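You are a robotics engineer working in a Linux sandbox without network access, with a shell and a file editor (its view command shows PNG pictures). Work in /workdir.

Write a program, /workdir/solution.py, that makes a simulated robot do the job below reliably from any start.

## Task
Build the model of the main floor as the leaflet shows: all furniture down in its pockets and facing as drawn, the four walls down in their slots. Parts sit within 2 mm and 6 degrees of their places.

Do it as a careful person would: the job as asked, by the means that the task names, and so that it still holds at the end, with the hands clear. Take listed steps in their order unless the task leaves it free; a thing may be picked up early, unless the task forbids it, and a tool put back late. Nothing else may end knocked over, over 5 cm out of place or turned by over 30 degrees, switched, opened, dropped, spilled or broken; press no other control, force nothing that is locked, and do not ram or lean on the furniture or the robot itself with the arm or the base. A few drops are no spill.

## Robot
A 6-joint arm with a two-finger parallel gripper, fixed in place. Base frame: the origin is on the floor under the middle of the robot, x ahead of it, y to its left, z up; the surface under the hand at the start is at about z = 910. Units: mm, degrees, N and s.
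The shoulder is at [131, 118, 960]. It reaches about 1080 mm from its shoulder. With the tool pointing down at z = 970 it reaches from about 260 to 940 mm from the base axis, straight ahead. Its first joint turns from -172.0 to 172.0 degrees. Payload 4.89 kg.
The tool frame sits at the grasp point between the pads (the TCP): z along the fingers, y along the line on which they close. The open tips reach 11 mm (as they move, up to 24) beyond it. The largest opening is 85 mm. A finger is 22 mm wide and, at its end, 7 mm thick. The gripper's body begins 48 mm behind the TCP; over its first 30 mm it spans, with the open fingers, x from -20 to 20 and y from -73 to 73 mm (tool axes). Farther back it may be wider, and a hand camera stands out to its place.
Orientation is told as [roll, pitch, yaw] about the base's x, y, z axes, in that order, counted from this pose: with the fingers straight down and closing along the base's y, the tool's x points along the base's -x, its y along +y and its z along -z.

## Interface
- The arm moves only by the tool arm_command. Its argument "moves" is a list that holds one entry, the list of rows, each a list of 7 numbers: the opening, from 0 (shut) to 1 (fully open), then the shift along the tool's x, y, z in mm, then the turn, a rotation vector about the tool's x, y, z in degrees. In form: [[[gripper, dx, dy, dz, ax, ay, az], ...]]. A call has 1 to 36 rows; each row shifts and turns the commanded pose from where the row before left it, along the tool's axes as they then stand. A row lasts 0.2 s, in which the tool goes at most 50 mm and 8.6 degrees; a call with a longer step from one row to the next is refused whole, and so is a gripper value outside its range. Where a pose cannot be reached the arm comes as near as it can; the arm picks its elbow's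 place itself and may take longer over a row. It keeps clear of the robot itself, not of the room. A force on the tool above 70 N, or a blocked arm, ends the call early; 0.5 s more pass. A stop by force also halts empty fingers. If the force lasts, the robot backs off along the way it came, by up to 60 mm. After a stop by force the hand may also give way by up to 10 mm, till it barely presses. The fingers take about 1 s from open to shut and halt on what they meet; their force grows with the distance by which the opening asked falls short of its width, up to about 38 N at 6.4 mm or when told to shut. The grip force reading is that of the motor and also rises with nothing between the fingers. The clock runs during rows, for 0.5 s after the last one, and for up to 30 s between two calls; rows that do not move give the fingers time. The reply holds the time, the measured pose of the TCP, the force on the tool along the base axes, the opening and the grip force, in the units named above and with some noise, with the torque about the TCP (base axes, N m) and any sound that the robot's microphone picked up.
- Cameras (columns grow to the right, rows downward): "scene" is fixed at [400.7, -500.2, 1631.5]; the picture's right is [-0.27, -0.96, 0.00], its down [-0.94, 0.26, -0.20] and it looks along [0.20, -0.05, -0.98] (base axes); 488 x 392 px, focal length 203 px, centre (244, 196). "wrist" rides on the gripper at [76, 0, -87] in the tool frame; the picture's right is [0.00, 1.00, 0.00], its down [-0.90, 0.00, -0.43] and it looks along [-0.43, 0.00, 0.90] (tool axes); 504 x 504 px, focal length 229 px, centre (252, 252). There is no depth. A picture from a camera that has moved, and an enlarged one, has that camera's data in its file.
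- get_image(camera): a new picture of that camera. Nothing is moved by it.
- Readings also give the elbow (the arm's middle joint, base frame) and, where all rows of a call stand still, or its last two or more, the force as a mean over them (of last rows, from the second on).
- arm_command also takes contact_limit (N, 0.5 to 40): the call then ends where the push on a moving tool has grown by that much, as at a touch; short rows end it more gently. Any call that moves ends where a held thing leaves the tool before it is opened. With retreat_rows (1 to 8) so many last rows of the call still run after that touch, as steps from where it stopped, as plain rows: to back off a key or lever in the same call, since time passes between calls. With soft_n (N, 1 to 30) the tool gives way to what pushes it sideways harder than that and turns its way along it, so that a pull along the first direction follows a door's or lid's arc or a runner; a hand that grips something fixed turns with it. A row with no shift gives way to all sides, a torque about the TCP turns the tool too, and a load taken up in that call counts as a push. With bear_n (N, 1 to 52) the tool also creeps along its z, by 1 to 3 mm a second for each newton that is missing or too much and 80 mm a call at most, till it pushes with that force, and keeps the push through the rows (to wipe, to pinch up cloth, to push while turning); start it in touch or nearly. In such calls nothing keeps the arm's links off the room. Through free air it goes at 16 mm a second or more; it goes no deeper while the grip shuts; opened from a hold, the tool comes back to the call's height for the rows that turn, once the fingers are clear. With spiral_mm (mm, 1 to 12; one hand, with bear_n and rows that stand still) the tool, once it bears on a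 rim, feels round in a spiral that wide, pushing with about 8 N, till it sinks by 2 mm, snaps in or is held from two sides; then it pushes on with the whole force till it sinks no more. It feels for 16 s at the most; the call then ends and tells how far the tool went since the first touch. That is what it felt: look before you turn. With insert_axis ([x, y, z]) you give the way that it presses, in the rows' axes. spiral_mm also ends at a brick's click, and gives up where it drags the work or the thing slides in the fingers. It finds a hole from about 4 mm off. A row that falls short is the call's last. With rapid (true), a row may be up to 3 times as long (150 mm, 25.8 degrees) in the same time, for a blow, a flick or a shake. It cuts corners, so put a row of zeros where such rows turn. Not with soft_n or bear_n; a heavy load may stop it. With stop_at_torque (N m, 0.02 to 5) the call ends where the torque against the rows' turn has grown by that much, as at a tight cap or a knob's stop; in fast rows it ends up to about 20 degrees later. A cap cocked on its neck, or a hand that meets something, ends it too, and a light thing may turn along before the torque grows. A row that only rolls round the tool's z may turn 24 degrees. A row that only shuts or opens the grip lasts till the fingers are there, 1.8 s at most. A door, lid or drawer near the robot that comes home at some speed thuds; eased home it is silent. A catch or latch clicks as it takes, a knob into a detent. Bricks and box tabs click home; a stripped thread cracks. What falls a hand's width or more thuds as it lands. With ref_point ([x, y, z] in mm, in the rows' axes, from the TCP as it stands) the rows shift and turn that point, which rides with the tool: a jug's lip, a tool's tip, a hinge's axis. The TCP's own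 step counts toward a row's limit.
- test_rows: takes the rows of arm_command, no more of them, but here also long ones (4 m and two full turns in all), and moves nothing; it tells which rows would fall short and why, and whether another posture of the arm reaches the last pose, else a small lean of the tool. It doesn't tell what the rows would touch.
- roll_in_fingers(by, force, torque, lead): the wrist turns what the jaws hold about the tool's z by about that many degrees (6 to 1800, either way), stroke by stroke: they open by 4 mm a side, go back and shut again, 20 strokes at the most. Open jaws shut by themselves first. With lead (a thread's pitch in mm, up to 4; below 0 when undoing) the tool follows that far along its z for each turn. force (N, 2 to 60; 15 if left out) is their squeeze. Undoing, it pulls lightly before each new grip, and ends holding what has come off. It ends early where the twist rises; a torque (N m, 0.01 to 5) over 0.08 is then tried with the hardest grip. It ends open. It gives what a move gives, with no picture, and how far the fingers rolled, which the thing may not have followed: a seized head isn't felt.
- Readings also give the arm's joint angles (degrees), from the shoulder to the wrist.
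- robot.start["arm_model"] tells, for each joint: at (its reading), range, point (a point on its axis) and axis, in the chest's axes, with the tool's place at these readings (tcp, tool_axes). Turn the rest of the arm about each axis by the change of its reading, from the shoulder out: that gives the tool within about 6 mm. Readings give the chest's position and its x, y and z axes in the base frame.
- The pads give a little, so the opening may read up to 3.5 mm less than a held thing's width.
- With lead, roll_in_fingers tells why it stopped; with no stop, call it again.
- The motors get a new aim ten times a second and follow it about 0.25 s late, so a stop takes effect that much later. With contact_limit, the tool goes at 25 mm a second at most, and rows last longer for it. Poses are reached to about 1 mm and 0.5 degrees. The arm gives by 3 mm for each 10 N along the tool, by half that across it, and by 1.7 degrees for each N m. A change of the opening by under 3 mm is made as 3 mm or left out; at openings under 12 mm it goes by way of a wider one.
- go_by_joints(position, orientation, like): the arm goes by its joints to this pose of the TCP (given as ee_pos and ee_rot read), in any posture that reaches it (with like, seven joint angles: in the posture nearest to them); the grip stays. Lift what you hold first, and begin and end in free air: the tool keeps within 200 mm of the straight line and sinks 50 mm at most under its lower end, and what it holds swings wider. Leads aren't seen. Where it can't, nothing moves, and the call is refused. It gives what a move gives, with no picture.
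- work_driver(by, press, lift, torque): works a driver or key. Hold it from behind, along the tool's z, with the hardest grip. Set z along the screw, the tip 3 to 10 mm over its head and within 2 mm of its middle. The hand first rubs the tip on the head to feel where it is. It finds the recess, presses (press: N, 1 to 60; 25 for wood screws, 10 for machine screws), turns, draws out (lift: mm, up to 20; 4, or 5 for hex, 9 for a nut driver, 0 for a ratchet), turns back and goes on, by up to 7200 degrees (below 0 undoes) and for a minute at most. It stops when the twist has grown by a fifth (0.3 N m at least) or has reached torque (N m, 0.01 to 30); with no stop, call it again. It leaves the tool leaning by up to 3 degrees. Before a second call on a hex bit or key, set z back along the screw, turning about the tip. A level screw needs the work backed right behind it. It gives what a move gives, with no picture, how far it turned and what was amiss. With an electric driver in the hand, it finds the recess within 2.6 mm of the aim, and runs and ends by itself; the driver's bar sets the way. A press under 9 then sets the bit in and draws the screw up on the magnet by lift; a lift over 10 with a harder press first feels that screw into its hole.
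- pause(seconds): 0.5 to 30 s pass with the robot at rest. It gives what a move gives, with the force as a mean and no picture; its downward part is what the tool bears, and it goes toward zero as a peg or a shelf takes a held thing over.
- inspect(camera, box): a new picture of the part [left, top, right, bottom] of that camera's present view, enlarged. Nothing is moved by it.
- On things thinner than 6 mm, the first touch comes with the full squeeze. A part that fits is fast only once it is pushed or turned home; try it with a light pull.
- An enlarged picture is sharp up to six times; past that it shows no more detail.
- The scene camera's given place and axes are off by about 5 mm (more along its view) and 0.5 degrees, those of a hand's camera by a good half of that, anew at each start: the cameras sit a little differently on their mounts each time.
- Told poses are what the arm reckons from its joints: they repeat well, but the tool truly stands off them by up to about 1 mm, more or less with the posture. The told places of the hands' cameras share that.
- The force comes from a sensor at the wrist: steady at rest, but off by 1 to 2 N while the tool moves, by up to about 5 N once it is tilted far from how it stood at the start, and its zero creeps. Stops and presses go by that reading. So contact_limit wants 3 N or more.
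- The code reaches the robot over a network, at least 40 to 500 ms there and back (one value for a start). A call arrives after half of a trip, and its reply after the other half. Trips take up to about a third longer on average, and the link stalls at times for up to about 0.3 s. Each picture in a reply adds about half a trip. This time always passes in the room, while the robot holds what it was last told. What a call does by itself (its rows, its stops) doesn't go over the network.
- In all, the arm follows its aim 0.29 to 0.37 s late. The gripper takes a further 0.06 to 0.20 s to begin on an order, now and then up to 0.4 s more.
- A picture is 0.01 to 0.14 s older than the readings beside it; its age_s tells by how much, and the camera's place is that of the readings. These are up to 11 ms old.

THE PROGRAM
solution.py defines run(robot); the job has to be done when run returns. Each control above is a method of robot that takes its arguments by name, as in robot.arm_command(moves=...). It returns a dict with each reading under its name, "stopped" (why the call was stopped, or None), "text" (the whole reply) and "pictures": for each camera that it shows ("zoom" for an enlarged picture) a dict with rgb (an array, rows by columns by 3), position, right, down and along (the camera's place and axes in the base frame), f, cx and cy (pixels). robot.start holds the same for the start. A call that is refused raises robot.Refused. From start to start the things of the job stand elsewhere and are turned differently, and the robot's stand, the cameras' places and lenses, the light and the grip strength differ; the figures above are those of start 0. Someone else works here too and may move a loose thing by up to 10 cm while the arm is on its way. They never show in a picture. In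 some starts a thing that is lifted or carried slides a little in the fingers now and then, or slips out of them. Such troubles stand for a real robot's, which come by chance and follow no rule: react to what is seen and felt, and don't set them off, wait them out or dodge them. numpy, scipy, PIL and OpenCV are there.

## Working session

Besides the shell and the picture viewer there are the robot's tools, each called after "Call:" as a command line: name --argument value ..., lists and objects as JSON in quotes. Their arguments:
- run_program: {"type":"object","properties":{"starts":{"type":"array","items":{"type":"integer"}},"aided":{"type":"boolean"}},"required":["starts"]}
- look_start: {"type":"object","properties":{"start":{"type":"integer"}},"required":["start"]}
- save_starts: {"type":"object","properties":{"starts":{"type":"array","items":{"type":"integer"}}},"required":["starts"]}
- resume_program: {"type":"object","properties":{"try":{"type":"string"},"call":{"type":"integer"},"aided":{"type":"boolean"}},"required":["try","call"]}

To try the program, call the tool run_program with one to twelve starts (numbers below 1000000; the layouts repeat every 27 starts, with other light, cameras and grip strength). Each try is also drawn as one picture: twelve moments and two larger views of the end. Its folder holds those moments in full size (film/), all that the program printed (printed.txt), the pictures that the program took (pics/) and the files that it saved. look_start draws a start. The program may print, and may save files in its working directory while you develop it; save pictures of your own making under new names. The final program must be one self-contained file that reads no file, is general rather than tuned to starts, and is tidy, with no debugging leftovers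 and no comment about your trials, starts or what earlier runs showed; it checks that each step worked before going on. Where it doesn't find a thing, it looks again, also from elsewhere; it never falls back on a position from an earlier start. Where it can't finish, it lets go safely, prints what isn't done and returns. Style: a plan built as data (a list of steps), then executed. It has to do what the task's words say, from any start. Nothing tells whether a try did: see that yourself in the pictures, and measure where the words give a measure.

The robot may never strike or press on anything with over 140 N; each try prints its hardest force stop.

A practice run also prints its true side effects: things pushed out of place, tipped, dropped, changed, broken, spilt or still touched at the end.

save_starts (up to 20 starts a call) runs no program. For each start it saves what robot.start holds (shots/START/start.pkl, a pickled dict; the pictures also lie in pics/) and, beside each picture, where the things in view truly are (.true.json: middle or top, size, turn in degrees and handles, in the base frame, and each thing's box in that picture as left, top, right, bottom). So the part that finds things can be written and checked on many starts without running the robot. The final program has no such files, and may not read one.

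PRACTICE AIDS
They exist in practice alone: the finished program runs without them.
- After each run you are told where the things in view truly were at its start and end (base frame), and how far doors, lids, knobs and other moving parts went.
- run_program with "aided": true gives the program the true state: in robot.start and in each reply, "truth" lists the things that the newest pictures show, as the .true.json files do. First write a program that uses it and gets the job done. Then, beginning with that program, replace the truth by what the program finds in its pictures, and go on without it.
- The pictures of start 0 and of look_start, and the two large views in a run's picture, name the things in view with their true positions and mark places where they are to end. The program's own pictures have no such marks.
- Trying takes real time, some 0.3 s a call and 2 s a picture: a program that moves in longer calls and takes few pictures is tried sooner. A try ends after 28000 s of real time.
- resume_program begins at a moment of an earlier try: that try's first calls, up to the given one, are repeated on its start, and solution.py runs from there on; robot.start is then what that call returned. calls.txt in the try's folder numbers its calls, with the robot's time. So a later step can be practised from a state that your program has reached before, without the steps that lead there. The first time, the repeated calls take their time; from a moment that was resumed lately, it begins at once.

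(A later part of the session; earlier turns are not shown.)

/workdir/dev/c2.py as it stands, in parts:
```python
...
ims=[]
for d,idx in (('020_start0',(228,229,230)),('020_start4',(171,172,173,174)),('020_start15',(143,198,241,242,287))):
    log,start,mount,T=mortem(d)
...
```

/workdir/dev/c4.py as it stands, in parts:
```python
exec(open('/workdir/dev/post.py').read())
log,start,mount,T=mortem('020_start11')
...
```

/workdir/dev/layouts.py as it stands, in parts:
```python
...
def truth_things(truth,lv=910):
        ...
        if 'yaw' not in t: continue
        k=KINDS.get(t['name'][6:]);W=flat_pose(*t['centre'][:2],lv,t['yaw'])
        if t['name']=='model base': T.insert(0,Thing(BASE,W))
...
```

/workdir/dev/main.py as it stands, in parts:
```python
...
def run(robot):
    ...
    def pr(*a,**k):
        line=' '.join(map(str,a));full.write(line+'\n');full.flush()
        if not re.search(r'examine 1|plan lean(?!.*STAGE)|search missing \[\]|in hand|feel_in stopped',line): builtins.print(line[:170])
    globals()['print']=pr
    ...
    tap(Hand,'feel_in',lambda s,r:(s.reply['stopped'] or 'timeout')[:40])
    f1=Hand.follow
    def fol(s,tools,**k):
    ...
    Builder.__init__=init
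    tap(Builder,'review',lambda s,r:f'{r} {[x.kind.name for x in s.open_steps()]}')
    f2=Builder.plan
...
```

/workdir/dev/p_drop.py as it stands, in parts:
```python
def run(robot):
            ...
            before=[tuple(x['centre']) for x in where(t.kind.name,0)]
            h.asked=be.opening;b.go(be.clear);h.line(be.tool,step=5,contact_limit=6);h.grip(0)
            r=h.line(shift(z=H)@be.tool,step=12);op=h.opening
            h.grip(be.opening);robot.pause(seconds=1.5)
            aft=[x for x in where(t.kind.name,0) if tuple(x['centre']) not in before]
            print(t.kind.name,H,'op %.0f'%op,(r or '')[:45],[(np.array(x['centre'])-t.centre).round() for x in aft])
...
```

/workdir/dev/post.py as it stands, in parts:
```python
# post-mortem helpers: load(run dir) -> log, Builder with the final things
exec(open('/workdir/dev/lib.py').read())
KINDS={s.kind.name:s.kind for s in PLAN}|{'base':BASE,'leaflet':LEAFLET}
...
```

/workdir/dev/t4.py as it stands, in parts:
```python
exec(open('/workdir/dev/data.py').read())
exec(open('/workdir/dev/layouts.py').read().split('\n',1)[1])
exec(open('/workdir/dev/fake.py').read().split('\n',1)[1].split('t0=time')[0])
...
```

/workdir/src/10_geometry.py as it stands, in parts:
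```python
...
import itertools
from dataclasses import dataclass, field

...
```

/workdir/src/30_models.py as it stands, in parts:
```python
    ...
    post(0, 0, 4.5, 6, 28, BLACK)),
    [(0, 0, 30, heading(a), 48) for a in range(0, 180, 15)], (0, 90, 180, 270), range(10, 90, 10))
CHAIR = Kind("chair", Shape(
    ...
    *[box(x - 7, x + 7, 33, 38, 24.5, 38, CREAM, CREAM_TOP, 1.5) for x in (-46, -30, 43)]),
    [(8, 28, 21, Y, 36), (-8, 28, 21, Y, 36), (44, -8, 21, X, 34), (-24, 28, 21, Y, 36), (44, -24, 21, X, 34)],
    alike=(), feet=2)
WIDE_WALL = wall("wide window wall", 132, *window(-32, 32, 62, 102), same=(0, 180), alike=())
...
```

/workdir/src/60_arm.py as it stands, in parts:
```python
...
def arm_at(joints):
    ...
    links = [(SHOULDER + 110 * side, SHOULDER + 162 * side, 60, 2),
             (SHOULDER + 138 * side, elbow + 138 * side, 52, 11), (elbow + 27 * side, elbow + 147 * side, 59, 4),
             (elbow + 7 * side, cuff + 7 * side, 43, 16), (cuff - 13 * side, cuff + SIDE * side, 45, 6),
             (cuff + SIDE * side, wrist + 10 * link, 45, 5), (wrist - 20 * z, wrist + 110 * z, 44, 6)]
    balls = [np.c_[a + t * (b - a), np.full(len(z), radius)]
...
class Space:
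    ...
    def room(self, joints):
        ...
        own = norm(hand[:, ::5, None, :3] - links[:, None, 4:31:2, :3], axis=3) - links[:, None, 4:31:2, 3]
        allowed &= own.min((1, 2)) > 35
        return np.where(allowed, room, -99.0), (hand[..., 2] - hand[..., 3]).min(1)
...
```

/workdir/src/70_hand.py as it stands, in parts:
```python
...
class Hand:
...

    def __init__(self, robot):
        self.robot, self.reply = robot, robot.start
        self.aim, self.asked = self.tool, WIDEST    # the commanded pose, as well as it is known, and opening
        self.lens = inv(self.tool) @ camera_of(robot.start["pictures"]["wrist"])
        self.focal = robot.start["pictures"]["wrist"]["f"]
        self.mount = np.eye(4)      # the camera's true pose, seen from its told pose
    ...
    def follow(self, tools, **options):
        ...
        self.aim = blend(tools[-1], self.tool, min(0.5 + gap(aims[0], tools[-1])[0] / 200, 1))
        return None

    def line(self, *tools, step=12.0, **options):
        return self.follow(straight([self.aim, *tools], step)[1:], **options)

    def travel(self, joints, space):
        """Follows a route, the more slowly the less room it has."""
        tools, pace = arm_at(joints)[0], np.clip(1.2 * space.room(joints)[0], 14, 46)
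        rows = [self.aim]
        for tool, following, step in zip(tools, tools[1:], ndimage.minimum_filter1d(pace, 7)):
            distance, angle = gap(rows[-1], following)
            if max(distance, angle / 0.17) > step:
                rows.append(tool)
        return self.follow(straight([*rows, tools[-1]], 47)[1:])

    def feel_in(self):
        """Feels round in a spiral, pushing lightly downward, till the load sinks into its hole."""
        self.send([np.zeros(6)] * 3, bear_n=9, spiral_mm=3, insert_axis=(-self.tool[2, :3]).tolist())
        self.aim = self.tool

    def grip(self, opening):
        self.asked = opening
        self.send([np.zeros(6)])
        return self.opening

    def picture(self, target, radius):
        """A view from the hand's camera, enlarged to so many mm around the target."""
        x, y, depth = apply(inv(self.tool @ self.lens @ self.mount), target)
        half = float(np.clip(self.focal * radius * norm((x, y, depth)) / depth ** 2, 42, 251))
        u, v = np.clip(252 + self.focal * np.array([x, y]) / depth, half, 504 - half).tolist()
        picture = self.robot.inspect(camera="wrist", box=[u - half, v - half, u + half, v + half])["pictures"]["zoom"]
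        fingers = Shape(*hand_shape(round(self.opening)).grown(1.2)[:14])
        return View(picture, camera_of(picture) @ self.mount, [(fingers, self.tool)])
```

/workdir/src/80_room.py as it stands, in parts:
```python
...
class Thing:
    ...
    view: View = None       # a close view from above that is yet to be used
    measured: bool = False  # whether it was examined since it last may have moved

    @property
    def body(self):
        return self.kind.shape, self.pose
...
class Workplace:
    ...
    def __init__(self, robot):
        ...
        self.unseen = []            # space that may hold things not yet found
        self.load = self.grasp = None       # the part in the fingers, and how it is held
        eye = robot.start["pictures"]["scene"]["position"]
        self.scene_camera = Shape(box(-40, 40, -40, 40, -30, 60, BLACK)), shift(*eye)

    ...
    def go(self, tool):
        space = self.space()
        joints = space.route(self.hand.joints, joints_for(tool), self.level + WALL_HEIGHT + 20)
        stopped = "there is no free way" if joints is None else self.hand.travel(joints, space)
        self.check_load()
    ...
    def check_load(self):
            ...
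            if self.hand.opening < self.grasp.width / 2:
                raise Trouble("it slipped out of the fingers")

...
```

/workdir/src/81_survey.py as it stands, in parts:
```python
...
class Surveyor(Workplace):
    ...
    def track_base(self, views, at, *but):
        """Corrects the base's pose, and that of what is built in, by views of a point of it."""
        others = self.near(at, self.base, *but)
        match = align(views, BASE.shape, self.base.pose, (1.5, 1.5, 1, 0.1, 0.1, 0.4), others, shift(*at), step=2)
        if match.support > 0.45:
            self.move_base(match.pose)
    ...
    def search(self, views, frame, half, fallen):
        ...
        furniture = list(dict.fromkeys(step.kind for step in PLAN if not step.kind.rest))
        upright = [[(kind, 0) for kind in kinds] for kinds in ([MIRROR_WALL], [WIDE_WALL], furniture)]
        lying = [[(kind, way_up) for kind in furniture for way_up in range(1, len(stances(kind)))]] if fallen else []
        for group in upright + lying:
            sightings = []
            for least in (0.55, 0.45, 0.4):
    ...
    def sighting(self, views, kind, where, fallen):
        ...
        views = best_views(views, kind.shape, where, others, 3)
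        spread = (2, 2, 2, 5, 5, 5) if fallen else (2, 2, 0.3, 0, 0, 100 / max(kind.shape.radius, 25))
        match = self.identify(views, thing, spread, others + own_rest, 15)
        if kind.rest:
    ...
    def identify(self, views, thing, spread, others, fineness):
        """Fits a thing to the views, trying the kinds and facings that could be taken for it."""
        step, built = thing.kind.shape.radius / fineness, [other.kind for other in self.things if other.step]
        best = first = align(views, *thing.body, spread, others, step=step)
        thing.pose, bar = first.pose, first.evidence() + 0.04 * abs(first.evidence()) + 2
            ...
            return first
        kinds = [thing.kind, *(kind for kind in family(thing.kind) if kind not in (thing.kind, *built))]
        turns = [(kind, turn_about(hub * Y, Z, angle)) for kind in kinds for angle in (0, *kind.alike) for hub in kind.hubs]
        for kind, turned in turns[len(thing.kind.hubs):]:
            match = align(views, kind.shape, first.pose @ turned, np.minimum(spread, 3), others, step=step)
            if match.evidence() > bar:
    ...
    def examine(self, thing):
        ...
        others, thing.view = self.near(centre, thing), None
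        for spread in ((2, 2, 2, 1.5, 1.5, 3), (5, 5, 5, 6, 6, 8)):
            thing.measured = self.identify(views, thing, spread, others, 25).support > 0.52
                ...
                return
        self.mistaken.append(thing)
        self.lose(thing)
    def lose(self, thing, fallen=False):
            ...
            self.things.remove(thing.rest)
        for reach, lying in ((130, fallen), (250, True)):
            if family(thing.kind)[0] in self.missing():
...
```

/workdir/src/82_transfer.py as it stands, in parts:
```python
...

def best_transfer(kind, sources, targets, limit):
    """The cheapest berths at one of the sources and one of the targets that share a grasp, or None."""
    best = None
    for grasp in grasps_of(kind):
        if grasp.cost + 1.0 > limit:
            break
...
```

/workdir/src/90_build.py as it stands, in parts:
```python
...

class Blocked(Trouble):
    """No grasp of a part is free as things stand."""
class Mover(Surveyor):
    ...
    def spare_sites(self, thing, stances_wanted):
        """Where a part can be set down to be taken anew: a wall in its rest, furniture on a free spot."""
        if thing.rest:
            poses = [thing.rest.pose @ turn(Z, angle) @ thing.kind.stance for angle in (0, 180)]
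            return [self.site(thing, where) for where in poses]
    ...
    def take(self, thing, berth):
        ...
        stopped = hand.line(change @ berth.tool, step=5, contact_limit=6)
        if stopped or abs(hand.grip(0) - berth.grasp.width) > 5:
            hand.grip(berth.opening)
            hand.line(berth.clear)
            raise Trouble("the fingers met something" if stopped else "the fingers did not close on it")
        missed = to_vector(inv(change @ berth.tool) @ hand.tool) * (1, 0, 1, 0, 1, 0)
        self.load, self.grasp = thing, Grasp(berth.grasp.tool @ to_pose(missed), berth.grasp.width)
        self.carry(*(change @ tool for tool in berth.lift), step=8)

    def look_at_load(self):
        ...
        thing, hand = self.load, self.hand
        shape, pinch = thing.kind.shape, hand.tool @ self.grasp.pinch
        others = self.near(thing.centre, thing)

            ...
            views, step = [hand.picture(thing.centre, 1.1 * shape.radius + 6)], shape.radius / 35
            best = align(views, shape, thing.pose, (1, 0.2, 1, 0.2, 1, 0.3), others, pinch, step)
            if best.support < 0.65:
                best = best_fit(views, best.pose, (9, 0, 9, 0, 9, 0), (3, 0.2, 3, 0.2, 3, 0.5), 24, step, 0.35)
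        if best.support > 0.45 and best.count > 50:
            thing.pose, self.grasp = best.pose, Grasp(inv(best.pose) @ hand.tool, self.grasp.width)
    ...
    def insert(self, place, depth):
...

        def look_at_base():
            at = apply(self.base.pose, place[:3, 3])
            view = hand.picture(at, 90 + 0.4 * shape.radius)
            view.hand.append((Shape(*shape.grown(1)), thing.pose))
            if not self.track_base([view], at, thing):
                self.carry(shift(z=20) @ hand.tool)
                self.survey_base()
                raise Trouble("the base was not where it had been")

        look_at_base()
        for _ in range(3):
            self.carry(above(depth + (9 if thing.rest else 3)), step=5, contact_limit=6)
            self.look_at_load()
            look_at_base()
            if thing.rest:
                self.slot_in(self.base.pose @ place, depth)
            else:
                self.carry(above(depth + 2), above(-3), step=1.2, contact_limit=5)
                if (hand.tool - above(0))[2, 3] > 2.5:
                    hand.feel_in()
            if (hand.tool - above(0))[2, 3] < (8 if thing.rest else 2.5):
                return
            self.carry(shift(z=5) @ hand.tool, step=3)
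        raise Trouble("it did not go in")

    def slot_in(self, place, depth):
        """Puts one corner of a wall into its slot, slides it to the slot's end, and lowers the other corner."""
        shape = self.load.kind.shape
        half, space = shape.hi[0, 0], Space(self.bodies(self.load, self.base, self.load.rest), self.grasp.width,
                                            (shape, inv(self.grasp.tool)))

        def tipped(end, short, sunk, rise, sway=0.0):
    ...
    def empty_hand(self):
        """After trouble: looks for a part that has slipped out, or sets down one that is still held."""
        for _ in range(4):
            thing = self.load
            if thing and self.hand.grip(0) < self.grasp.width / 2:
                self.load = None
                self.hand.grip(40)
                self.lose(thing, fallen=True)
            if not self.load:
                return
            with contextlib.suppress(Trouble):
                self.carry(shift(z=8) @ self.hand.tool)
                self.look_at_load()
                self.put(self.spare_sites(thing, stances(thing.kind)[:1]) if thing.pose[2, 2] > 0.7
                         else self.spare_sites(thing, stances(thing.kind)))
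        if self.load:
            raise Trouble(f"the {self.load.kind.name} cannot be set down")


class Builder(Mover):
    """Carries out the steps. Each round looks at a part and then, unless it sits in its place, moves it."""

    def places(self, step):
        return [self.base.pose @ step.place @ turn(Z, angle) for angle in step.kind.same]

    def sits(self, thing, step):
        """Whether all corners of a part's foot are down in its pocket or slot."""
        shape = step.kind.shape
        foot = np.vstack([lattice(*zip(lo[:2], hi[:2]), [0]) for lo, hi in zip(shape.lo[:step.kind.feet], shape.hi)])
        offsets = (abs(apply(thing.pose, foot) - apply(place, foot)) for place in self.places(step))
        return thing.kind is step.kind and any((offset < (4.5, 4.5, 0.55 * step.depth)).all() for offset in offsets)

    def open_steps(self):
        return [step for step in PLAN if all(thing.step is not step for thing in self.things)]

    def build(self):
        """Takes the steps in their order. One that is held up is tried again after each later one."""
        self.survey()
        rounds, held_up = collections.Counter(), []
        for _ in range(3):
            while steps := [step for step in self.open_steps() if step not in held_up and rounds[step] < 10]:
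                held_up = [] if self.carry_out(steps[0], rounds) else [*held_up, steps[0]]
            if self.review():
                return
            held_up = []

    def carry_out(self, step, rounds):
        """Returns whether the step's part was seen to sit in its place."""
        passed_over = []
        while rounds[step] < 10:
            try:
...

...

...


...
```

View /workdir/view/m.png

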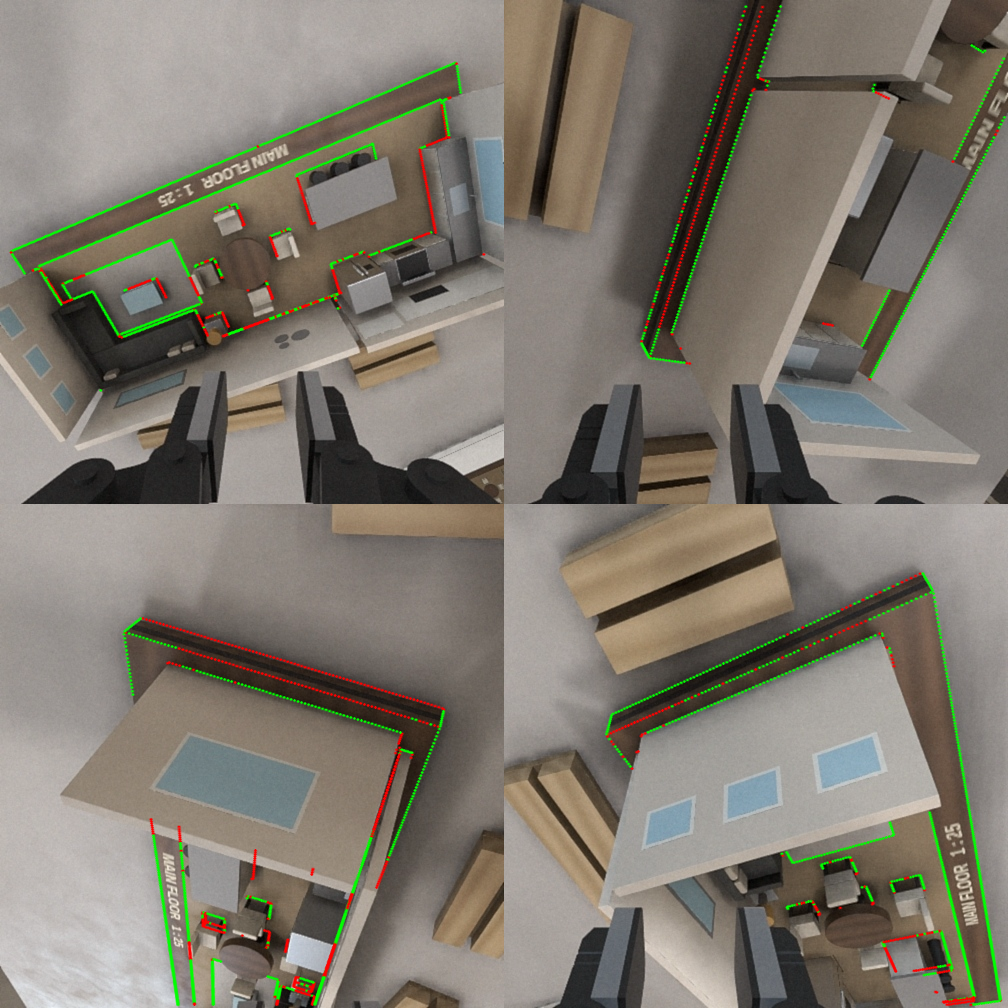

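```bash
cd /workdir && export OMP_NUM_THREADS=1 && cp -r src /tmp/src_020 && cat > dev/ed.py <<'E'
def sub(f,a,b,n=1):
    p='/workdir/src/'+f if '/' not in f else f
    import glob
    p=glob.glob(p+'*')[0];s=open(p).read()
    assert s.count(a)==n,(f,a[:60],s.count(a))
    open(p,'w').write(s.replace(a,b))
def between(f,a,z,b):
    import glob
    p=glob.glob('/workdir/src/'+f+'*')[0];s=open(p).read()
    assert s.count(a)==1,(f,a,s.count(a));i=s.index(a);j=s.index(z,i) if z else len(s)
    open(p,'w').write(s[:i]+b+s[j:])
E
python3 - <<'E'
import sys;sys.path.insert(0,'/workdir/dev')
from ed import *
sub('60','''(SHOULDER + 138 * side, elbow + 138 * side, 52, 11), (elbow + 27 * side, elbow + 147 * side, 59, 4),
             (elbow + 7 * side, cuff + 7 * side, 43, 16), (cuff - 13 * side, cuff + SIDE * side, 45, 6),
             (cuff + SIDE * side, wrist + 10 * link, 45, 5), (wrist - 20 * z, wrist + 110 * z, 44, 6)]''',
'''(SHOULDER + 138 * side, elbow + 138 * side, 60, 11), (elbow + 27 * side, elbow + 147 * side, 68, 4),
             (elbow + 7 * side, cuff + 7 * side, 55, 16), (cuff - 13 * side, cuff + SIDE * side, 55, 6),
             (cuff + SIDE * side, wrist + 10 * link, 52, 5), (wrist - 20 * z, wrist + 110 * z, 46, 6)]''')
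sub('60','own.min((1, 2)) > 35','own.min((1, 2)) > 25')
sub('60','''        return None


def straight''','''        return None

    def low_route(self, start, goal):
        """Joint angles along a free way that keeps a load as low as it can; None if there is none."""
        ends = arm_at([start, goal])[0]
        distance, angle = gap(*ends)
        tools = arm_at(np.linspace(start, goal, int(max(distance / 30, angle / 10)) + 3))[0]
        tools[:, :3, 3] = np.linspace(*ends[:, :3, 3], len(tools))
        aside = heading(bearing((ends[1] - ends[0])[:, 3]) + 90)

        def joints_at(nodes):
            """A node is a step of the way, a lane (6 is the middle one) and a storey."""
            poses = np.array([blend(tools[int(i)], tools[int(np.ceil(i))], i % 1) for i in nodes[:, 0]])
            poses[:, :3, 3] += np.outer(nodes[:, 1] - 6, 35 * aside) + np.outer(nodes[:, 2], 22 * Z)
            return joints_for(poses)

        size, first, last = (len(tools), 13, 9), (0, 6, 0), (len(tools) - 1, 6, 0)
        nodes = lattice(*map(np.arange, size))
        room = np.hstack([self.room(joints_at(part))[0] for part in np.array_split(nodes, len(tools))]).reshape(size)
        toll = np.where(room > min(8, room[first], room[last]) - 0.1, 1, np.inf)
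        toll *= 1 + np.arange(9) + np.maximum(20 - room, 0) / 2
        steps = lattice(*[(-1, 0, 1)] * 3)
        to_go = np.full(size, np.inf)
        for _ in range(sum(size) + 20):
            to_go[last] = 0
            padded = np.pad(to_go, 1, constant_values=np.inf)
            options = np.array([np.roll(padded, -step, (0, 1, 2))[1:-1, 1:-1, 1:-1] + toll * (norm(step) + 0.01)
                                for step in steps])
            to_go = options.min(0)
        if np.isinf(to_go[first]):
            return None
        way = [first]
        while way[-1] != last:
            way.append(tuple(way[-1] + steps[options[(slice(None), *way[-1])].argmin()]))
        fine = np.vstack([*(np.linspace(a, b, 5, endpoint=False) for a, b in zip(way, way[1:])), last])
        for width in (9, 5, 1):
            padded = np.pad(fine, ((width // 2, width // 2), (0, 0)), "edge")
            joints = joints_at(ndimage.uniform_filter1d(padded, width, axis=0).clip(0, np.subtract(size, 1)))
            if self.room(joints)[0].min() > min(7, room[first], room[last]) - 1:
                return joints
        return None


def straight''')
sub('80','''        joints = space.route(self.hand.joints, joints_for(tool), self.level + WALL_HEIGHT + 20)
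''','''        ends = self.hand.joints, joints_for(tool)
        joints = space.low_route(*ends) if self.load else None
        if joints is None:
            joints = space.route(*ends, self.level + WALL_HEIGHT + 20)
''')
sub('30','''    [(8, 28, 21, Y, 36), (-8, 28, 21, Y, 36), (44, -8, 21, X, 34), (-24, 28, 21, Y, 36), (44, -24, 21, X, 34)],
''','''    [(8, 28, 21, Y, 36), (-8, 28, 21, Y, 36), (44, -8, 21, X, 34), (-24, 28, 21, Y, 36), (44, -24, 21, X, 34),
     (-44, 28, 21, Y, 36), (44, -36, 21, X, 34), (22, 42, 36, Y, 8), (-10, 42, 36, Y, 8), (57, 18, 36, X, 8),
     (57, -26, 36, X, 8), (-58, 19, 35, X, 6), (38, -43, 35, Y, 6)],
''')
sub('30','''    [(0, 0, 30, heading(a), 48) for a in range(0, 180, 15)], (0, 90''','''    [(0, 0, 30, heading(a), 48) for a in range(0, 180, 15)] + [(0, 0, 0, X, 24), (0, 0, 0, Y, 24)],
    (0, 90''')
E
cat > dev/t9.py <<'E'
exec(open('/workdir/dev/post.py').read());exec(open('/workdir/dev/layouts.py').read().split('\n',1)[1])
start=mortem('020_start0')[1]
for s in map(int,sys.argv[1:]):
    T=layout(s);b=builder(start,T);b.edge=(round(b.ahead/45)*45,200.);out=[]
    b.scene_camera=(b.scene_camera[0],shift(z=5000))
    for t in T:
        if t.kind.rest: t.rest=T[T.index(t)-1]
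    for step in PLAN:
        c=[t for t in T if t.kind is step.kind and not t.step]
        if not c: out.append(step.kind.name[:5]+'?');continue
        t=min(c,key=lambda t:norm(t.centre-b.places(step)[0][:3,3]))
        for k in range(3):
            try: a,z=b.plan(t,step)
            except Blocked: out.append(step.kind.name[:5]+' BLOCKED');break
            sp=Space([b.table,*b.bodies(t)],a.grasp.width,(t.kind.shape,inv(a.grasp.tool)))
            t0=time.time();j=sp.low_route(joints_for(a.lift[-1]),joints_for(z.lift[-1]));dt=time.time()-t0
            if j is None: r='NONE'
            else:
                rm,lo=sp.room(j);p=arm_at(j)[0][:,:3,3];r='h%d/%d r%d L%d'%(np.mean(lo)-910,lo.max()-910,rm.min(),norm(np.diff(p,axis=0),axis=1).sum())
            stage=not b.over_base(z.site.where[:3,3])
            out.append('%s%s %s %.1fs'%(step.kind.name[:5],' ST(w%d l%.0f tw%d c%.0f)'%(a.grasp.width,np.degrees(np.arccos(-a.tool[2,2])),a.site.twist,a.cost+a.grasp.cost) if stage else '',r,dt))
            t.pose=z.site.where
            if not stage: t.step=step;break
    print(s,'; '.join(out),flush=True)
E
(python3 dev/t9.py 0 15 > /tmp/a.txt 2>&1 &  python3 dev/t9.py 4 25 >/tmp/b.txt 2>&1; wait; cat /tmp/a.txt /tmp/b.txt)
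```

```text
Traceback (most recent call last):
  File "/workdir/dev/t9.py", line 2, in <module>
    start=mortem('020_start0')[1]
          ~~~~~~^^^^^^^^^^^^^^
  File "<string>", line 12, in mortem
KeyError: 'base'
Traceback (most recent call last):
  File "/workdir/dev/t9.py", line 2, in <module>
    start=mortem('020_start0')[1]
          ~~~~~~^^^^^^^^^^^^^^
  File "<string>", line 12, in mortem
KeyError: 'base'
```

```bash
cd /workdir && export OMP_NUM_THREADS=1 && sed -i "s/^KINDS=.*/KINDS={s.kind.name:s.kind for s in PLAN}|{'base':BASE,'leaflet':LEAFLET}/; s/k=KINDS.get(t\['name'\]\[6:\]);/k=None if t['name']=='model base' else KINDS.get(t['name'][6:]);/" dev/layouts.py
(python3 dev/t9.py 0 15 > /tmp/a.txt 2>&1 &  python3 dev/t9.py 4 25 >/tmp/b.txt 2>&1; wait; cat /tmp/a.txt /tmp/b.txt)
```

```text
0 fridg h38/51 r19 L675 0.5s; range h79/124 r20 L544 0.4s; sink  h55/94 r23 L322 0.6s; islan h34/46 r24 L627 0.8s; dinin h50/66 r15 L712 0.5s; chair h48/69 r18 L434 0.4s; chair h47/69 r13 L509 0.6s; chair h47/69 r18 L289 0.5s; chair h47/69 r20 L571 0.6s; lamp  h37/46 r19 L289 0.3s; sofa h59/94 r25 L381 0.6s; coffe h36/46 r20 L307 0.4s; mirro h84/124 r26 L166 0.4s; cupbo h102/159 r21 L167 0.3s; wide  h102/159 r20 L140 0.2s; three?
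15 fridg h35/46 r13 L643 0.4s; range h75/124 r15 L321 0.3s; sink  h60/94 r21 L463 0.6s; islan h44/79 r8 L597 0.6s; dinin h36/46 r19 L364 0.4s; chair h85/133 r9 L301 0.3s; chair h48/69 r20 L428 0.4s; chair h47/69 r20 L422 0.5s; chair h47/69 r7 L693 0.6s; lamp  h41/58 r21 L317 0.4s; sofa ST(w8 l40 tw-15 c15) h24/26 r23 L462 0.8s; sofa h60/94 r25 L212 0.7s; coffe h36/46 r15 L376 0.6s; mirro h84/124 r26 L115 0.3s; cupbo h102/159 r26 L148 0.2s; wide  h102/159 r20 L139 0.2s; three?
4 fridg h36/46 r18 L649 0.5s; range h74/124 r23 L296 0.4s; sink  h59/94 r9 L596 0.5s; islan h66/83 r11 L327 0.5s; dinin h44/55 r21 L142 0.2s; chair h47/69 r17 L427 0.4s; chair h48/69 r17 L449 0.4s; chair h45/69 r20 L688 0.6s; chair h47/69 r20 L580 0.6s; lamp  h36/46 r19 L528 0.5s; sofa h60/94 r25 L293 0.5s; coffe h36/46 r20 L315 0.5s; mirro h84/124 r20 L135 0.4s; cupbo h102/159 r26 L160 0.2s; wide  h102/159 r20 L141 0.2s; three?
25 fridg h36/46 r18 L485 0.4s; range h81/124 r16 L384 0.5s; sink  h60/94 r18 L287 0.6s; islan h42/57 r14 L499 0.7s; dinin h36/46 r20 L523 0.5s; chair h48/69 r18 L535 0.4s; chair h47/78 r18 L568 0.6s; chair h47/69 r18 L550 0.5s; chair?; lamp  h36/46 r17 L483 0.5s; sofa ST(w36 l40 tw-30 c9) h25/26 r18 L382 0.9s; sofa h60/94 r20 L519 0.8s; coffe h36/46 r20 L474 0.7s; mirro h78/124 r15 L293 0.6s; cupbo h99/159 r23 L436 0.5s; wide  h102/159 r23 L432 0.5s; three h102/159 r26 L283 0.4s
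```

```bash
cd /workdir && export OMP_NUM_THREADS=1 && python3 - <<'E'
import sys;sys.path.insert(0,'/workdir/dev')
from ed import *
between('82','''        inward = unit((SHOULDER - tool[:3, 3]) * (1, 1, 0))
        ends =''','''

@dataclass(eq=False)
class Berth''','''        asides = [0 * X, *(far * heading(angle) for far in (22, 45) for angle in range(0, 360, 45))]
        moves = np.array([aside + rise * Z for aside in asides for rise in (18, 40, 65, 100, 135)])
        ends = np.array([shift(*move) @ out for move in moves])
        rooms = raised.room(joints_for(ends))[0]
        for i in np.argsort(moves[:, 2] + 0.3 * norm(moves, axis=1) - 8 * np.minimum(rooms, 16))[:8]:
            if rooms[i] > 4 and loaded.room_along(tool, out, ends[i]) > least:
                return [out, ends[i]]
        return None
''')
E
(python3 dev/t9.py 0 15 > /tmp/a.txt 2>&1 &  python3 dev/t9.py 4 25 >/tmp/b.txt 2>&1; wait; cat /tmp/a.txt /tmp/b.txt)
```

```text
0 fridg h35/53 r20 L668 0.5s; range h37/60 r12 L608 0.5s; sink  h50/89 r22 L322 0.6s; islan h30/42 r20 L627 0.9s; dinin h34/54 r9 L773 0.6s; chair h40/80 r15 L472 0.5s; chair h31/42 r14 L513 0.7s; chair h32/42 r19 L348 0.5s; chair h32/42 r20 L646 0.7s; lamp  h33/42 r17 L322 0.4s; sofa h31/42 r16 L334 0.7s; coffe h32/42 r17 L332 0.4s; mirro h41/42 r18 L139 0.4s; cupbo h41/42 r18 L103 0.3s; wide  h42/42 r18 L62 0.2s; three?
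15 fridg h32/42 r10 L687 0.4s; range h44/60 r7 L304 0.4s; sink  h32/42 r13 L446 0.7s; islan h43/78 r6 L619 0.6s; dinin h34/56 r20 L372 0.4s; chair h78/132 r14 L324 0.4s; chair h35/61 r14 L512 0.5s; chair h32/42 r18 L561 0.5s; chair h33/44 r11 L702 0.7s; lamp  h41/58 r21 L334 0.4s; sofa ST(w8 l40 tw-15 c15) h20/21 r19 L490 0.8s; sofa h32/42 r17 L465 0.8s; coffe h40/58 r19 L207 0.6s; mirro h41/42 r21 L68 0.3s; cupbo h42/42 r17 L52 0.2s; wide  h42/42 r22 L63 0.2s; three?
4 fridg h32/42 r19 L788 0.5s; range h40/57 r19 L291 0.4s; sink  h31/42 r12 L580 0.6s; islan h62/81 r10 L342 0.6s; dinin h43/54 r20 L142 0.2s; chair h38/56 r17 L436 0.4s; chair h32/42 r16 L428 0.5s; chair h31/42 r20 L699 0.7s; chair h32/42 r17 L525 0.7s; lamp  h32/42 r17 L596 0.5s; sofa h37/57 r19 L283 0.7s; coffe h32/42 r18 L335 0.5s; mirro h41/42 r18 L122 0.4s; cupbo h42/42 r18 L46 0.2s; wide  h42/42 r18 L85 0.2s; three?
25 fridg h32/42 r17 L518 0.5s; range h28/42 r19 L437 0.7s; sink  h32/42 r16 L341 0.7s; islan h41/57 r10 L491 0.8s; dinin h32/42 r17 L530 0.5s; chair h32/42 r16 L553 0.5s; chair h43/73 r15 L568 0.6s; chair h32/42 r17 L559 0.6s; chair?; lamp  h34/44 r18 L584 0.5s; sofa ST(w36 l40 tw-30 c9) h21/22 r17 L382 0.9s; sofa h35/58 r18 L513 1.1s; coffe h32/42 r17 L475 0.7s; mirro h58/77 r15 L346 0.8s; cupbo h38/42 r19 L437 0.7s; wide  h42/42 r22 L432 0.6s; three h42/42 r22 L302 0.5s
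```

```bash
cd /workdir && export OMP_NUM_THREADS=1 && python3 - <<'E'
import sys;sys.path.insert(0,'/workdir/dev')
from ed import *
# room
sub('80','''    measured: bool = False  # whether it was examined since it last may have moved
''','''    measured: bool = False  # whether it was examined since it last may have moved
    known: bool = False     # whether its kind is beyond doubt
    refused: tuple = ()     # grasps that have failed on it where it is
''')
sub('80','''        self.load = self.grasp = None       # the part in the fingers, and how it is held
''','''        self.load = self.grasp = None       # the part in the fingers, and how it is held
        self.fallen = None          # a part that has slipped out and is yet to be looked for
''')
sub('80','''                raise Trouble("it slipped out of the fingers")''','''                self.load, self.fallen = None, self.load
                raise Trouble("it slipped out of the fingers")''')
# survey
between('81','''        others = self.near(at, self.base, *but)
''','''        if match.support > 0.45:''','''        others, frame = self.near(at, self.base, *but), pose(self.base.pose[:3, :3], at)
        first, *more = (align(views, BASE.shape, self.base.pose @ shift(x), (wide, wide, 1, 0, 0, wide / 4), others,
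                              frame, step=2) for x, wide in ((0, 1.5), (0, 4), (-5, 3), (5, 3)))
        match = max([first, *(m for m in more if m.support > first.support + 0.015)], key=lambda m: m.support)
''')
between('81','''        upright = [[(kind, 0) for kind in kinds]''','''            sightings = []''','''        lying = [(kind, way_up) for kind in furniture for way_up in range(len(stances(kind)) if fallen else 1)]
        for group in ([(MIRROR_WALL, 0)], [(WIDE_WALL, 0)], lying):
''')
between('81','''        spread = (2, 2, 2, 5, 5, 5) if fallen''','''        match = self.identify''','''        spread = (2, 2, 2, 5, 5, 5) if fallen else (2, 2, 0.3, 0, 0, 100 / max(kind.shape.radius, 25))
''')
sub('81','best = first = align(views, *thing.body, spread, others, step=step)','best = first = align(views, *thing.body, spread, others, thing.pose, step)')
sub('81','''        kinds = [thing.kind, *(kind for kind in family(thing.kind) if kind not in (thing.kind, *built))]
        turns = [(kind, turn_about(hub * Y, Z, angle)) for kind in kinds for angle in (0, *kind.alike) for hub in kind.hubs]
''','''        kinds = [thing.kind, *(kind for kind in family(thing.kind) if not thing.known and kind not in known)]
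        turns = [(kind, turn_about(hub * Y, Z, angle))
                 for kind in kinds for angle in (0, *kind.alike) for hub in kind.hubs]
''')
sub('81','''        step, built = thing.kind.shape.radius / fineness, [other.kind for other in self.things if other.step]
''','''        step = thing.kind.shape.radius / fineness
        known = [thing.kind, *(other.kind for other in self.things if other.step)]
''')
sub('81','match = align(views, kind.shape, first.pose @ turned, np.minimum(spread, 3), others, step=step)','match = align(views, kind.shape, first.pose @ turned, np.minimum(spread, 3), others, first.pose, step)')
between('81','''        for spread in ((2, 2, 2, 1.5, 1.5, 3), (5, 5, 5, 6, 6, 8)):''','''        self.mistaken.append(thing)''','''        tries = []
        for spread in ((2, 2, 2, 4, 1, 1.5) if thing.rest else (2, 2, 2, 1.5, 1.5, 3), (5, 5, 5, 6, 6, 8)):
            trial = replace(thing)
            tries.append((self.identify(views, trial, spread, others, 25).support, trial))
            if tries[-1][0] > 0.7:
                break
        support, best = max(tries, key=lambda entry: entry[0])
        if support > 0.5:
            thing.kind, thing.pose, thing.measured, thing.known = best.kind, best.pose, True, support > 0.7
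            return
''')
sub('10','from dataclasses import dataclass, field','from dataclasses import dataclass, field, replace')
sub('81','''        for reach, lying in ((130, fallen), (250, True)):''','''        for reach, lying in ((130, fallen), (250, True)):''')
# transfer
sub('82','def best_transfer(kind, sources, targets, limit):','def best_transfer(grasps, sources, targets, limit):')
sub('82','for grasp in grasps_of(kind):\n        if grasp.cost','for grasp in grasps:\n        if grasp.cost')
# build
sub('90','''        if stopped or abs(hand.grip(0) - berth.grasp.width) > 5:
''','''        if stopped or abs(hand.grip(0) - berth.grasp.width) > min(5, berth.grasp.width / 2):
            thing.refused += (berth.grasp,)
''')
sub('90','''        self.load, self.grasp = thing, Grasp(berth.grasp.tool @ to_pose(missed), berth.grasp.width)
''','''        self.load, self.grasp = thing, Grasp(berth.grasp.tool @ to_pose(missed), berth.grasp.width)
        thing.refused = ()
''')
between('90','''        shape, pinch = thing.kind.shape, hand.tool @ self.grasp.pinch
''','''        if thing.rest:
            corner''','''        shape, others = thing.kind.shape, self.near(thing.centre, thing)
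        pinch, across = hand.tool @ self.grasp.pinch, hand.tool[:3, 1]
        pinch[:3, 0] = unit(np.cross(across, Z))
        pinch[:3, 2] = np.cross(pinch[:3, 0], across)

        def doubt(match):
            slide = abs(to_vector(inv(pinch) @ match.pose @ inv(thing.pose) @ pinch))
            return slide @ (1, 0, 0.3, 0, 2, 0)

        def best_fit(views, guess, reach, spread, tries, step, chance):
            slides = [pinch @ to_pose(slide) @ inv(pinch) for slide in HALTON[:tries] * reach]
            first, *more = (align(views, shape, slide @ guess, spread, others, pinch, step, rounds=3)
                            for slide in (pose(), *slides))
            return max([first, *more], key=lambda match: match.evidence(chance) - doubt(match) + 8 * (match is first))

''')
between('90','''            best = align(views, shape, thing.pose, (1, 0.2, 1, 0.2, 1, 0.3), others, pinch, step)''','''        if best.support > 0.45 and''','''            best = align(views, shape, thing.pose, (0.03, 0.2, 1, 0.2, 0.6, 0.3), others, pinch, step)
            if best.support < 0.65 or doubt(best) > 3:
                slid = best_fit(views, best.pose, (8, 0, 16, 0, 8, 0), (3, 0.2, 3, 0.2, 3, 0.5), 40, step, 0.35)
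                best = max(best, slid, key=lambda match: match.evidence() - doubt(match) + 5 * (match is best))
''')
sub('90','''        hand.grip(berth.opening)
        hand.line(hand.tool @ inv''','''        hand.grip(berth.opening)
        if thing.rest:      # a wall may tip as it is let go: the fingers, nearly shut, stand it upright
            hand.grip(self.grasp.width + 2.5)
            hand.grip(berth.opening)
        hand.line(hand.tool @ inv''')
between('90','''        look_at_base()
        for _ in range(3):''','''    def slot_in''','''        look_at_base()
        for _ in range(3):
            self.carry(above(depth + (9 if thing.rest else 4)), step=5, contact_limit=6)
            self.look_at_load()
            look_at_base()
            if (self.slot_in if thing.rest else self.tap_in)(self.base.pose @ place, depth):
                return
            self.carry(shift(z=5) @ hand.tool, step=3)
        raise Trouble("it did not go in")

    def tap_in(self, place, depth):
        """Lowers furniture into its pocket; where it meets the rim, a little aside. Returns whether it is down."""
        hand, home = self.hand, place @ self.grasp.tool
        across = bearing(home[:, 1])

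        def height():
            return (hand.tool - home)[2, 3]

        for x, y in ((0, 0), (0.7, 0), (-0.7, 0), (0, 0.6), (0, -0.6), (0, 0)):
            aside = shift(*(x * heading(across - 90) + y * heading(across))) @ home
            self.carry(shift(z=depth + 2 - height()) @ hand.tool, shift(z=depth + 2) @ aside, shift(z=-3) @ aside,
                       step=1.2, contact_limit=5)
            if height() < depth - 1.2:
                self.carry(shift(z=-4 - height()) @ hand.tool, step=1.2, contact_limit=10)
            if height() < depth / 2:
                return True
        hand.feel_in()
        self.check_load()
        return height() < depth - 1.5

''')
sub('90','''        """Puts one corner of a wall into its slot, slides it to the slot's end, and lowers the other corner."""
''','''        """Puts one corner of a wall into its slot, slides it to the slot's end, and lowers the other corner.

        Returns whether it is down.
        """
''')
sub('90','''                   contact_limit=6)

    def set_down''','''                   contact_limit=6)
        return (self.hand.tool - place @ self.grasp.tool)[2, 3] < depth - 4

    def set_down''')
between('90','''        for _ in range(4):
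            thing = self.load
''','''class Builder''','''        for _ in range(4):
            with contextlib.suppress(Trouble):
                if thing := self.load:
                    self.carry(shift(z=8) @ self.hand.tool)
                    self.look_at_load()
                    self.put(self.spare_sites(thing, stances(thing.kind)[:1 if thing.pose[2, 2] > 0.7 else None]))
        if self.load:
            raise Trouble(f"the {self.load.kind.name} cannot be set down")
        if thing := self.fallen:
            self.fallen = None
            self.hand.grip(40)
            self.lose(thing, fallen=True)


''')
between('90','''    def sits(self''','''    def open_steps''','''    def sits(self, thing, step):
        """Whether a part stands upright with all corners of its foot down in its pocket or slot."""
        shape = step.kind.shape
        foot = np.vstack([lattice(*zip(lo[:2], hi[:2]), [0]) for lo, hi in zip(shape.lo[:step.kind.feet], shape.hi)])
        offsets = (abs(apply(thing.pose, foot) - apply(place, foot)) for place in self.places(step))
        return (thing.kind is step.kind and norm(thing.pose[:2, 2]) * shape.centre[2] < 1.5
                and any((offset < (4.5, 4.5, 0.55 * step.depth)).all() for offset in offsets))

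''')
between('90','''    def build(self):''','''    def part_for''','''    def build(self):
        """Takes the steps in their order. One that is held up is tried again after each later one."""
        self.survey()
        rounds, held_up, number = collections.Counter(), [], PLAN[0].number
        while True:
            step = next((step for step in self.open_steps() if step not in held_up and rounds[step] < ROUNDS), None)
            if self.changed and (step is None or step.number != number or self.shaken):
                self.review()
            elif step is None:
                return
            else:
                number = step.number
                held_up = [] if self.carry_out(step, rounds) else [*held_up, step]

    def carry_out(self, step, rounds):
        """Returns whether the step's part was seen to sit in its place."""
        passed_over = []
        while rounds[step] < ROUNDS:
            try:
                thing = self.part_for(step, passed_over, rounds)
                if thing is None:
                    return False
                if not thing.measured:
                    rounds[step] += 1
                    self.examine(thing)
                elif self.sits(thing, step):
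                    thing.step, thing.pose = step, min(self.places(step), key=lambda place: gap(place, thing.pose)[1])
                    return True
                else:
                    source, target = self.plan(thing, step)
                    self.changed = True
                    self.take(thing, source)
                    self.put([target.site])
            except Blocked:
                passed_over.append(thing)
            except Trouble as trouble:
                print(f"{step.kind.name}: {trouble}")
                self.shaken = True
                self.empty_hand()
        return False

''')
sub('90','rounds[step] < 10:\n            self.sweep','rounds[step] < ROUNDS:\n            self.sweep')
sub('90','''    def places(self, step):''','''    def __init__(self, robot):
        super().__init__(robot)
        self.changed = self.shaken = False      # whether a part was moved, or there was trouble, since the review

    def places(self, step):''')
sub('90','''class Blocked(Trouble):''','''ROUNDS = 14     # looks at a step's part before the step is given up


class Blocked(Trouble):''')
sub('90','''            for option in options:
                if transfer := best_transfer(thing.kind, *option):''','''            for option in options:
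                if transfer := best_transfer([g for g in grasps_of(thing.kind) if g not in thing.refused], *option):''')
between('90','''        """Looks the model over''','''    def leave''','''        """Looks the model over, and opens the steps of parts that no longer seem to sit."""
        self.changed = self.shaken = False
        views = self.survey_base()
        for thing in [thing for thing in self.things if thing.step]:
            shape, others = thing.kind.shape, self.near(thing.centre, thing)
            match = align(views, shape, thing.pose, (1, 1, 1, 3 if thing.rest else 0.5, 0.5, 1), others, thing.pose,
                          shape.radius / 20)
            if match.count > 30 and (match.support < 0.45 or not self.sits(Thing(thing.kind, match.pose), thing.step)):
                thing.step, thing.measured = None, False

''')
s=open('/workdir/dev/main.py').read()
s=s.replace("tap(Builder,'review',lambda s,r:f'{r} {[x.kind.name for x in s.open_steps()]}')","tap(Builder,'review',lambda s,r:' '.join(t.kind.name for t in s.things if not t.step and t.known and s.over_base(t.centre)))")
s=s.replace("    f1=Hand.follow","""    f3=Builder.tap_in
    def ti(s,place,depth):
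        n=robot.n;r=f3(s,place,depth);z=(place@s.grasp.tool)[2,3]
        hs=[round(c[2]['ee_pos'][2]-z,1) for c in robot.calls[n:]]
        print(f'   [{n}] taps'+(' ok' if len(hs)<3 else ''),hs,r);return r
    Builder.tap_in=ti
    f1=Hand.follow""").replace("in hand|feel_in stopped","in hand|taps ok")
open('/workdir/dev/main.py','w').write(s)
E
bash dev/mk.sh; cat > dev/c5.py <<'E'
exec(open('/workdir/dev/post.py').read())
# replay in-hand fits: picture index -> kind
log,start,mount,T=mortem(sys.argv[1])
b=builder(start,T);b.hand.mount=mount
for a in sys.argv[2:]:
    i,name=a.split(':');i=int(i);k=[x for n,x in KINDS.items() if n.startswith(name)][0]
    p=log[i];v=mkview(p,mount);b.hand.reply=dict(ee_pos=p['ee_pos'],ee_rot=p['ee_rot'],opening=p['opening']);t=tool_of(p)
    b.hand.picture=lambda *a:v
    best=None
    for g in grasps_of(k)[:60]:
        W=t@inv(g.tool)
        if W[2,2]<.998 or abs(g.width-p['opening'])>3: continue
        st=min((x for x in PLAN if x.kind is k),key=lambda x:norm((b.places(x)[0]-W)[:2,3]))
        d=min(gap(q,W)[1]+norm((q-W)[:2,3]) for q in b.places(st))+g.cost/3
        if best is None or d<best[0]: best=d,g,W,st
    _,g,W,st=best
    b.things=[x for x in T if x is T[0] or (b.over_base(x.centre) and not x.kind.rest and any(x.kind is s.kind and norm((b.places(s)[0]-x.pose)[:2,3])<5 for s in PLAN[:PLAN.index(st)]) and st.kind is not CHAIR)]
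    b.load=Thing(k,W);b.grasp=g;t0=time.time();b.look_at_load()
    print(i,name,'%.1fs'%(time.time()-t0),to_vector(inv(g.pinch)@inv(b.grasp.tool)@g.tool@g.pinch))
E
python3 dev/c5.py 020_start0 28:fr 29:fr 37:ra 46:si 55:is 64:di 73:ch 82:ch 91:ch 100:ch 110:ch 119:ch 170:la 185:so 194:co;python3 dev/c5.py 020_start15 28:fr 29:fr 69:is 96:ch 156:co
```

```text
28 fr 0.1s [ 0.    0.14 -0.48 -0.07  0.14 -0.25]
29 fr 0.1s [ 0.    0.17 -0.4  -0.08  0.01 -0.14]
37 ra 0.2s [ 0.28  0.29 -0.47  0.06 -0.72  0.21]
46 si 0.1s [ 0.17  0.65  0.88 -0.13 -0.14 -0.2 ]
55 is 0.2s [ 0.12 -0.08 -0.87 -0.16  0.    0.03]
28 fr 4.7s [-0.55  0.46 22.74 -0.04  1.01 -0.24]
29 fr 4.5s [-0.45  0.62 19.98 -0.11 -1.34 -0.23]
69 is 7.1s [ 0.49  0.33  3.69  0.03  0.22 -0.03]
96 ch 4.5s [ 1.01 -0.17 -0.69  0.01 -1.51  0.04]
156 co 6.5s [-0.93  0.06  3.98 -0.08 -0.06 -0.06]Traceback (most recent call last):
  File "/workdir/dev/c5.py", line 16, in <module>
    _,g,W,st=best
    ^^^^^^^^
TypeError: cannot unpack non-iterable NoneType object
```

```bash
cd /workdir && export OMP_NUM_THREADS=1 && sed -i "s/abs(g.width-p\['opening'\])>3/abs(g.width-p['opening'])>5/; s/grasps_of(k)\[:60\]/grasps_of(k)[:200]/" dev/c5.py && python3 dev/c5.py 020_start0 64:di 73:ch 82:ch 91:ch 100:ch 110:ch 119:ch 170:la 185:so 194:co; python3 dev/show.py 020_start15 4 380 27 28 29 30
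```

```text
64 di 0.1s [0.07 0.47 0.16 0.24 0.17 0.02]
73 ch 0.1s [-0.   -0.    0.77  0.02 -0.52 -0.02]
82 ch 4.0s [-0.83  0.27  0.91  0.01  0.21 -0.12]
91 ch 4.1s [ 0.64 -0.17 -0.01  0.   -0.66  0.25]
100 ch 4.4s [ 0.01  0.19 -0.89 -0.02 -0.53 -0.01]
110 ch 4.3s [-0.    0.09 -0.32  0.03 -0.6  -0.1 ]
119 ch 4.1s [ 1.02  0.09 -0.68 -0.11 -0.47  0.01]
170 la 2.8s [-0.89 -0.12  0.26 -0.07  0.51  0.04]
185 so 0.2s [-0.1  -0.08 -0.57  0.21  0.15  0.2 ]
194 co 0.2s [-0.02  0.04  0.12  0.06 -0.89 -0.37]
```

View /workdir/view/m.png

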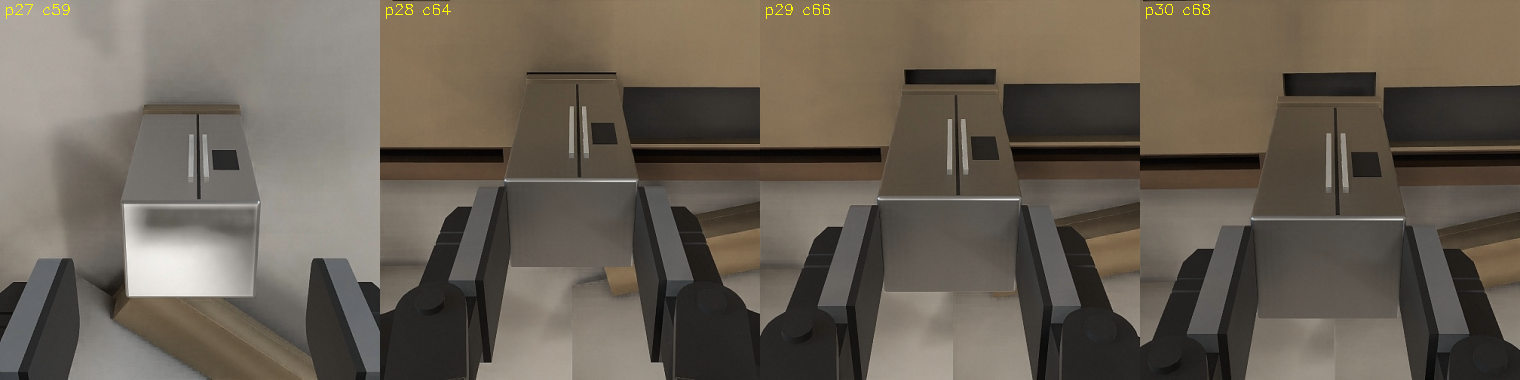

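```bash
cd /workdir && python3 - <<'E'
import sys;sys.path.insert(0,'/workdir/dev')
from ed import *
sub('90','''                best = max(best, slid, key=lambda match: match.evidence() - doubt(match) + 5 * (match is best))
''','''                if doubt(slid) > 3:
                    best = max(best, slid, key=lambda match: match.evidence() - doubt(match))
''')
E
bash dev/mk.sh
```

```text
(no output)
```

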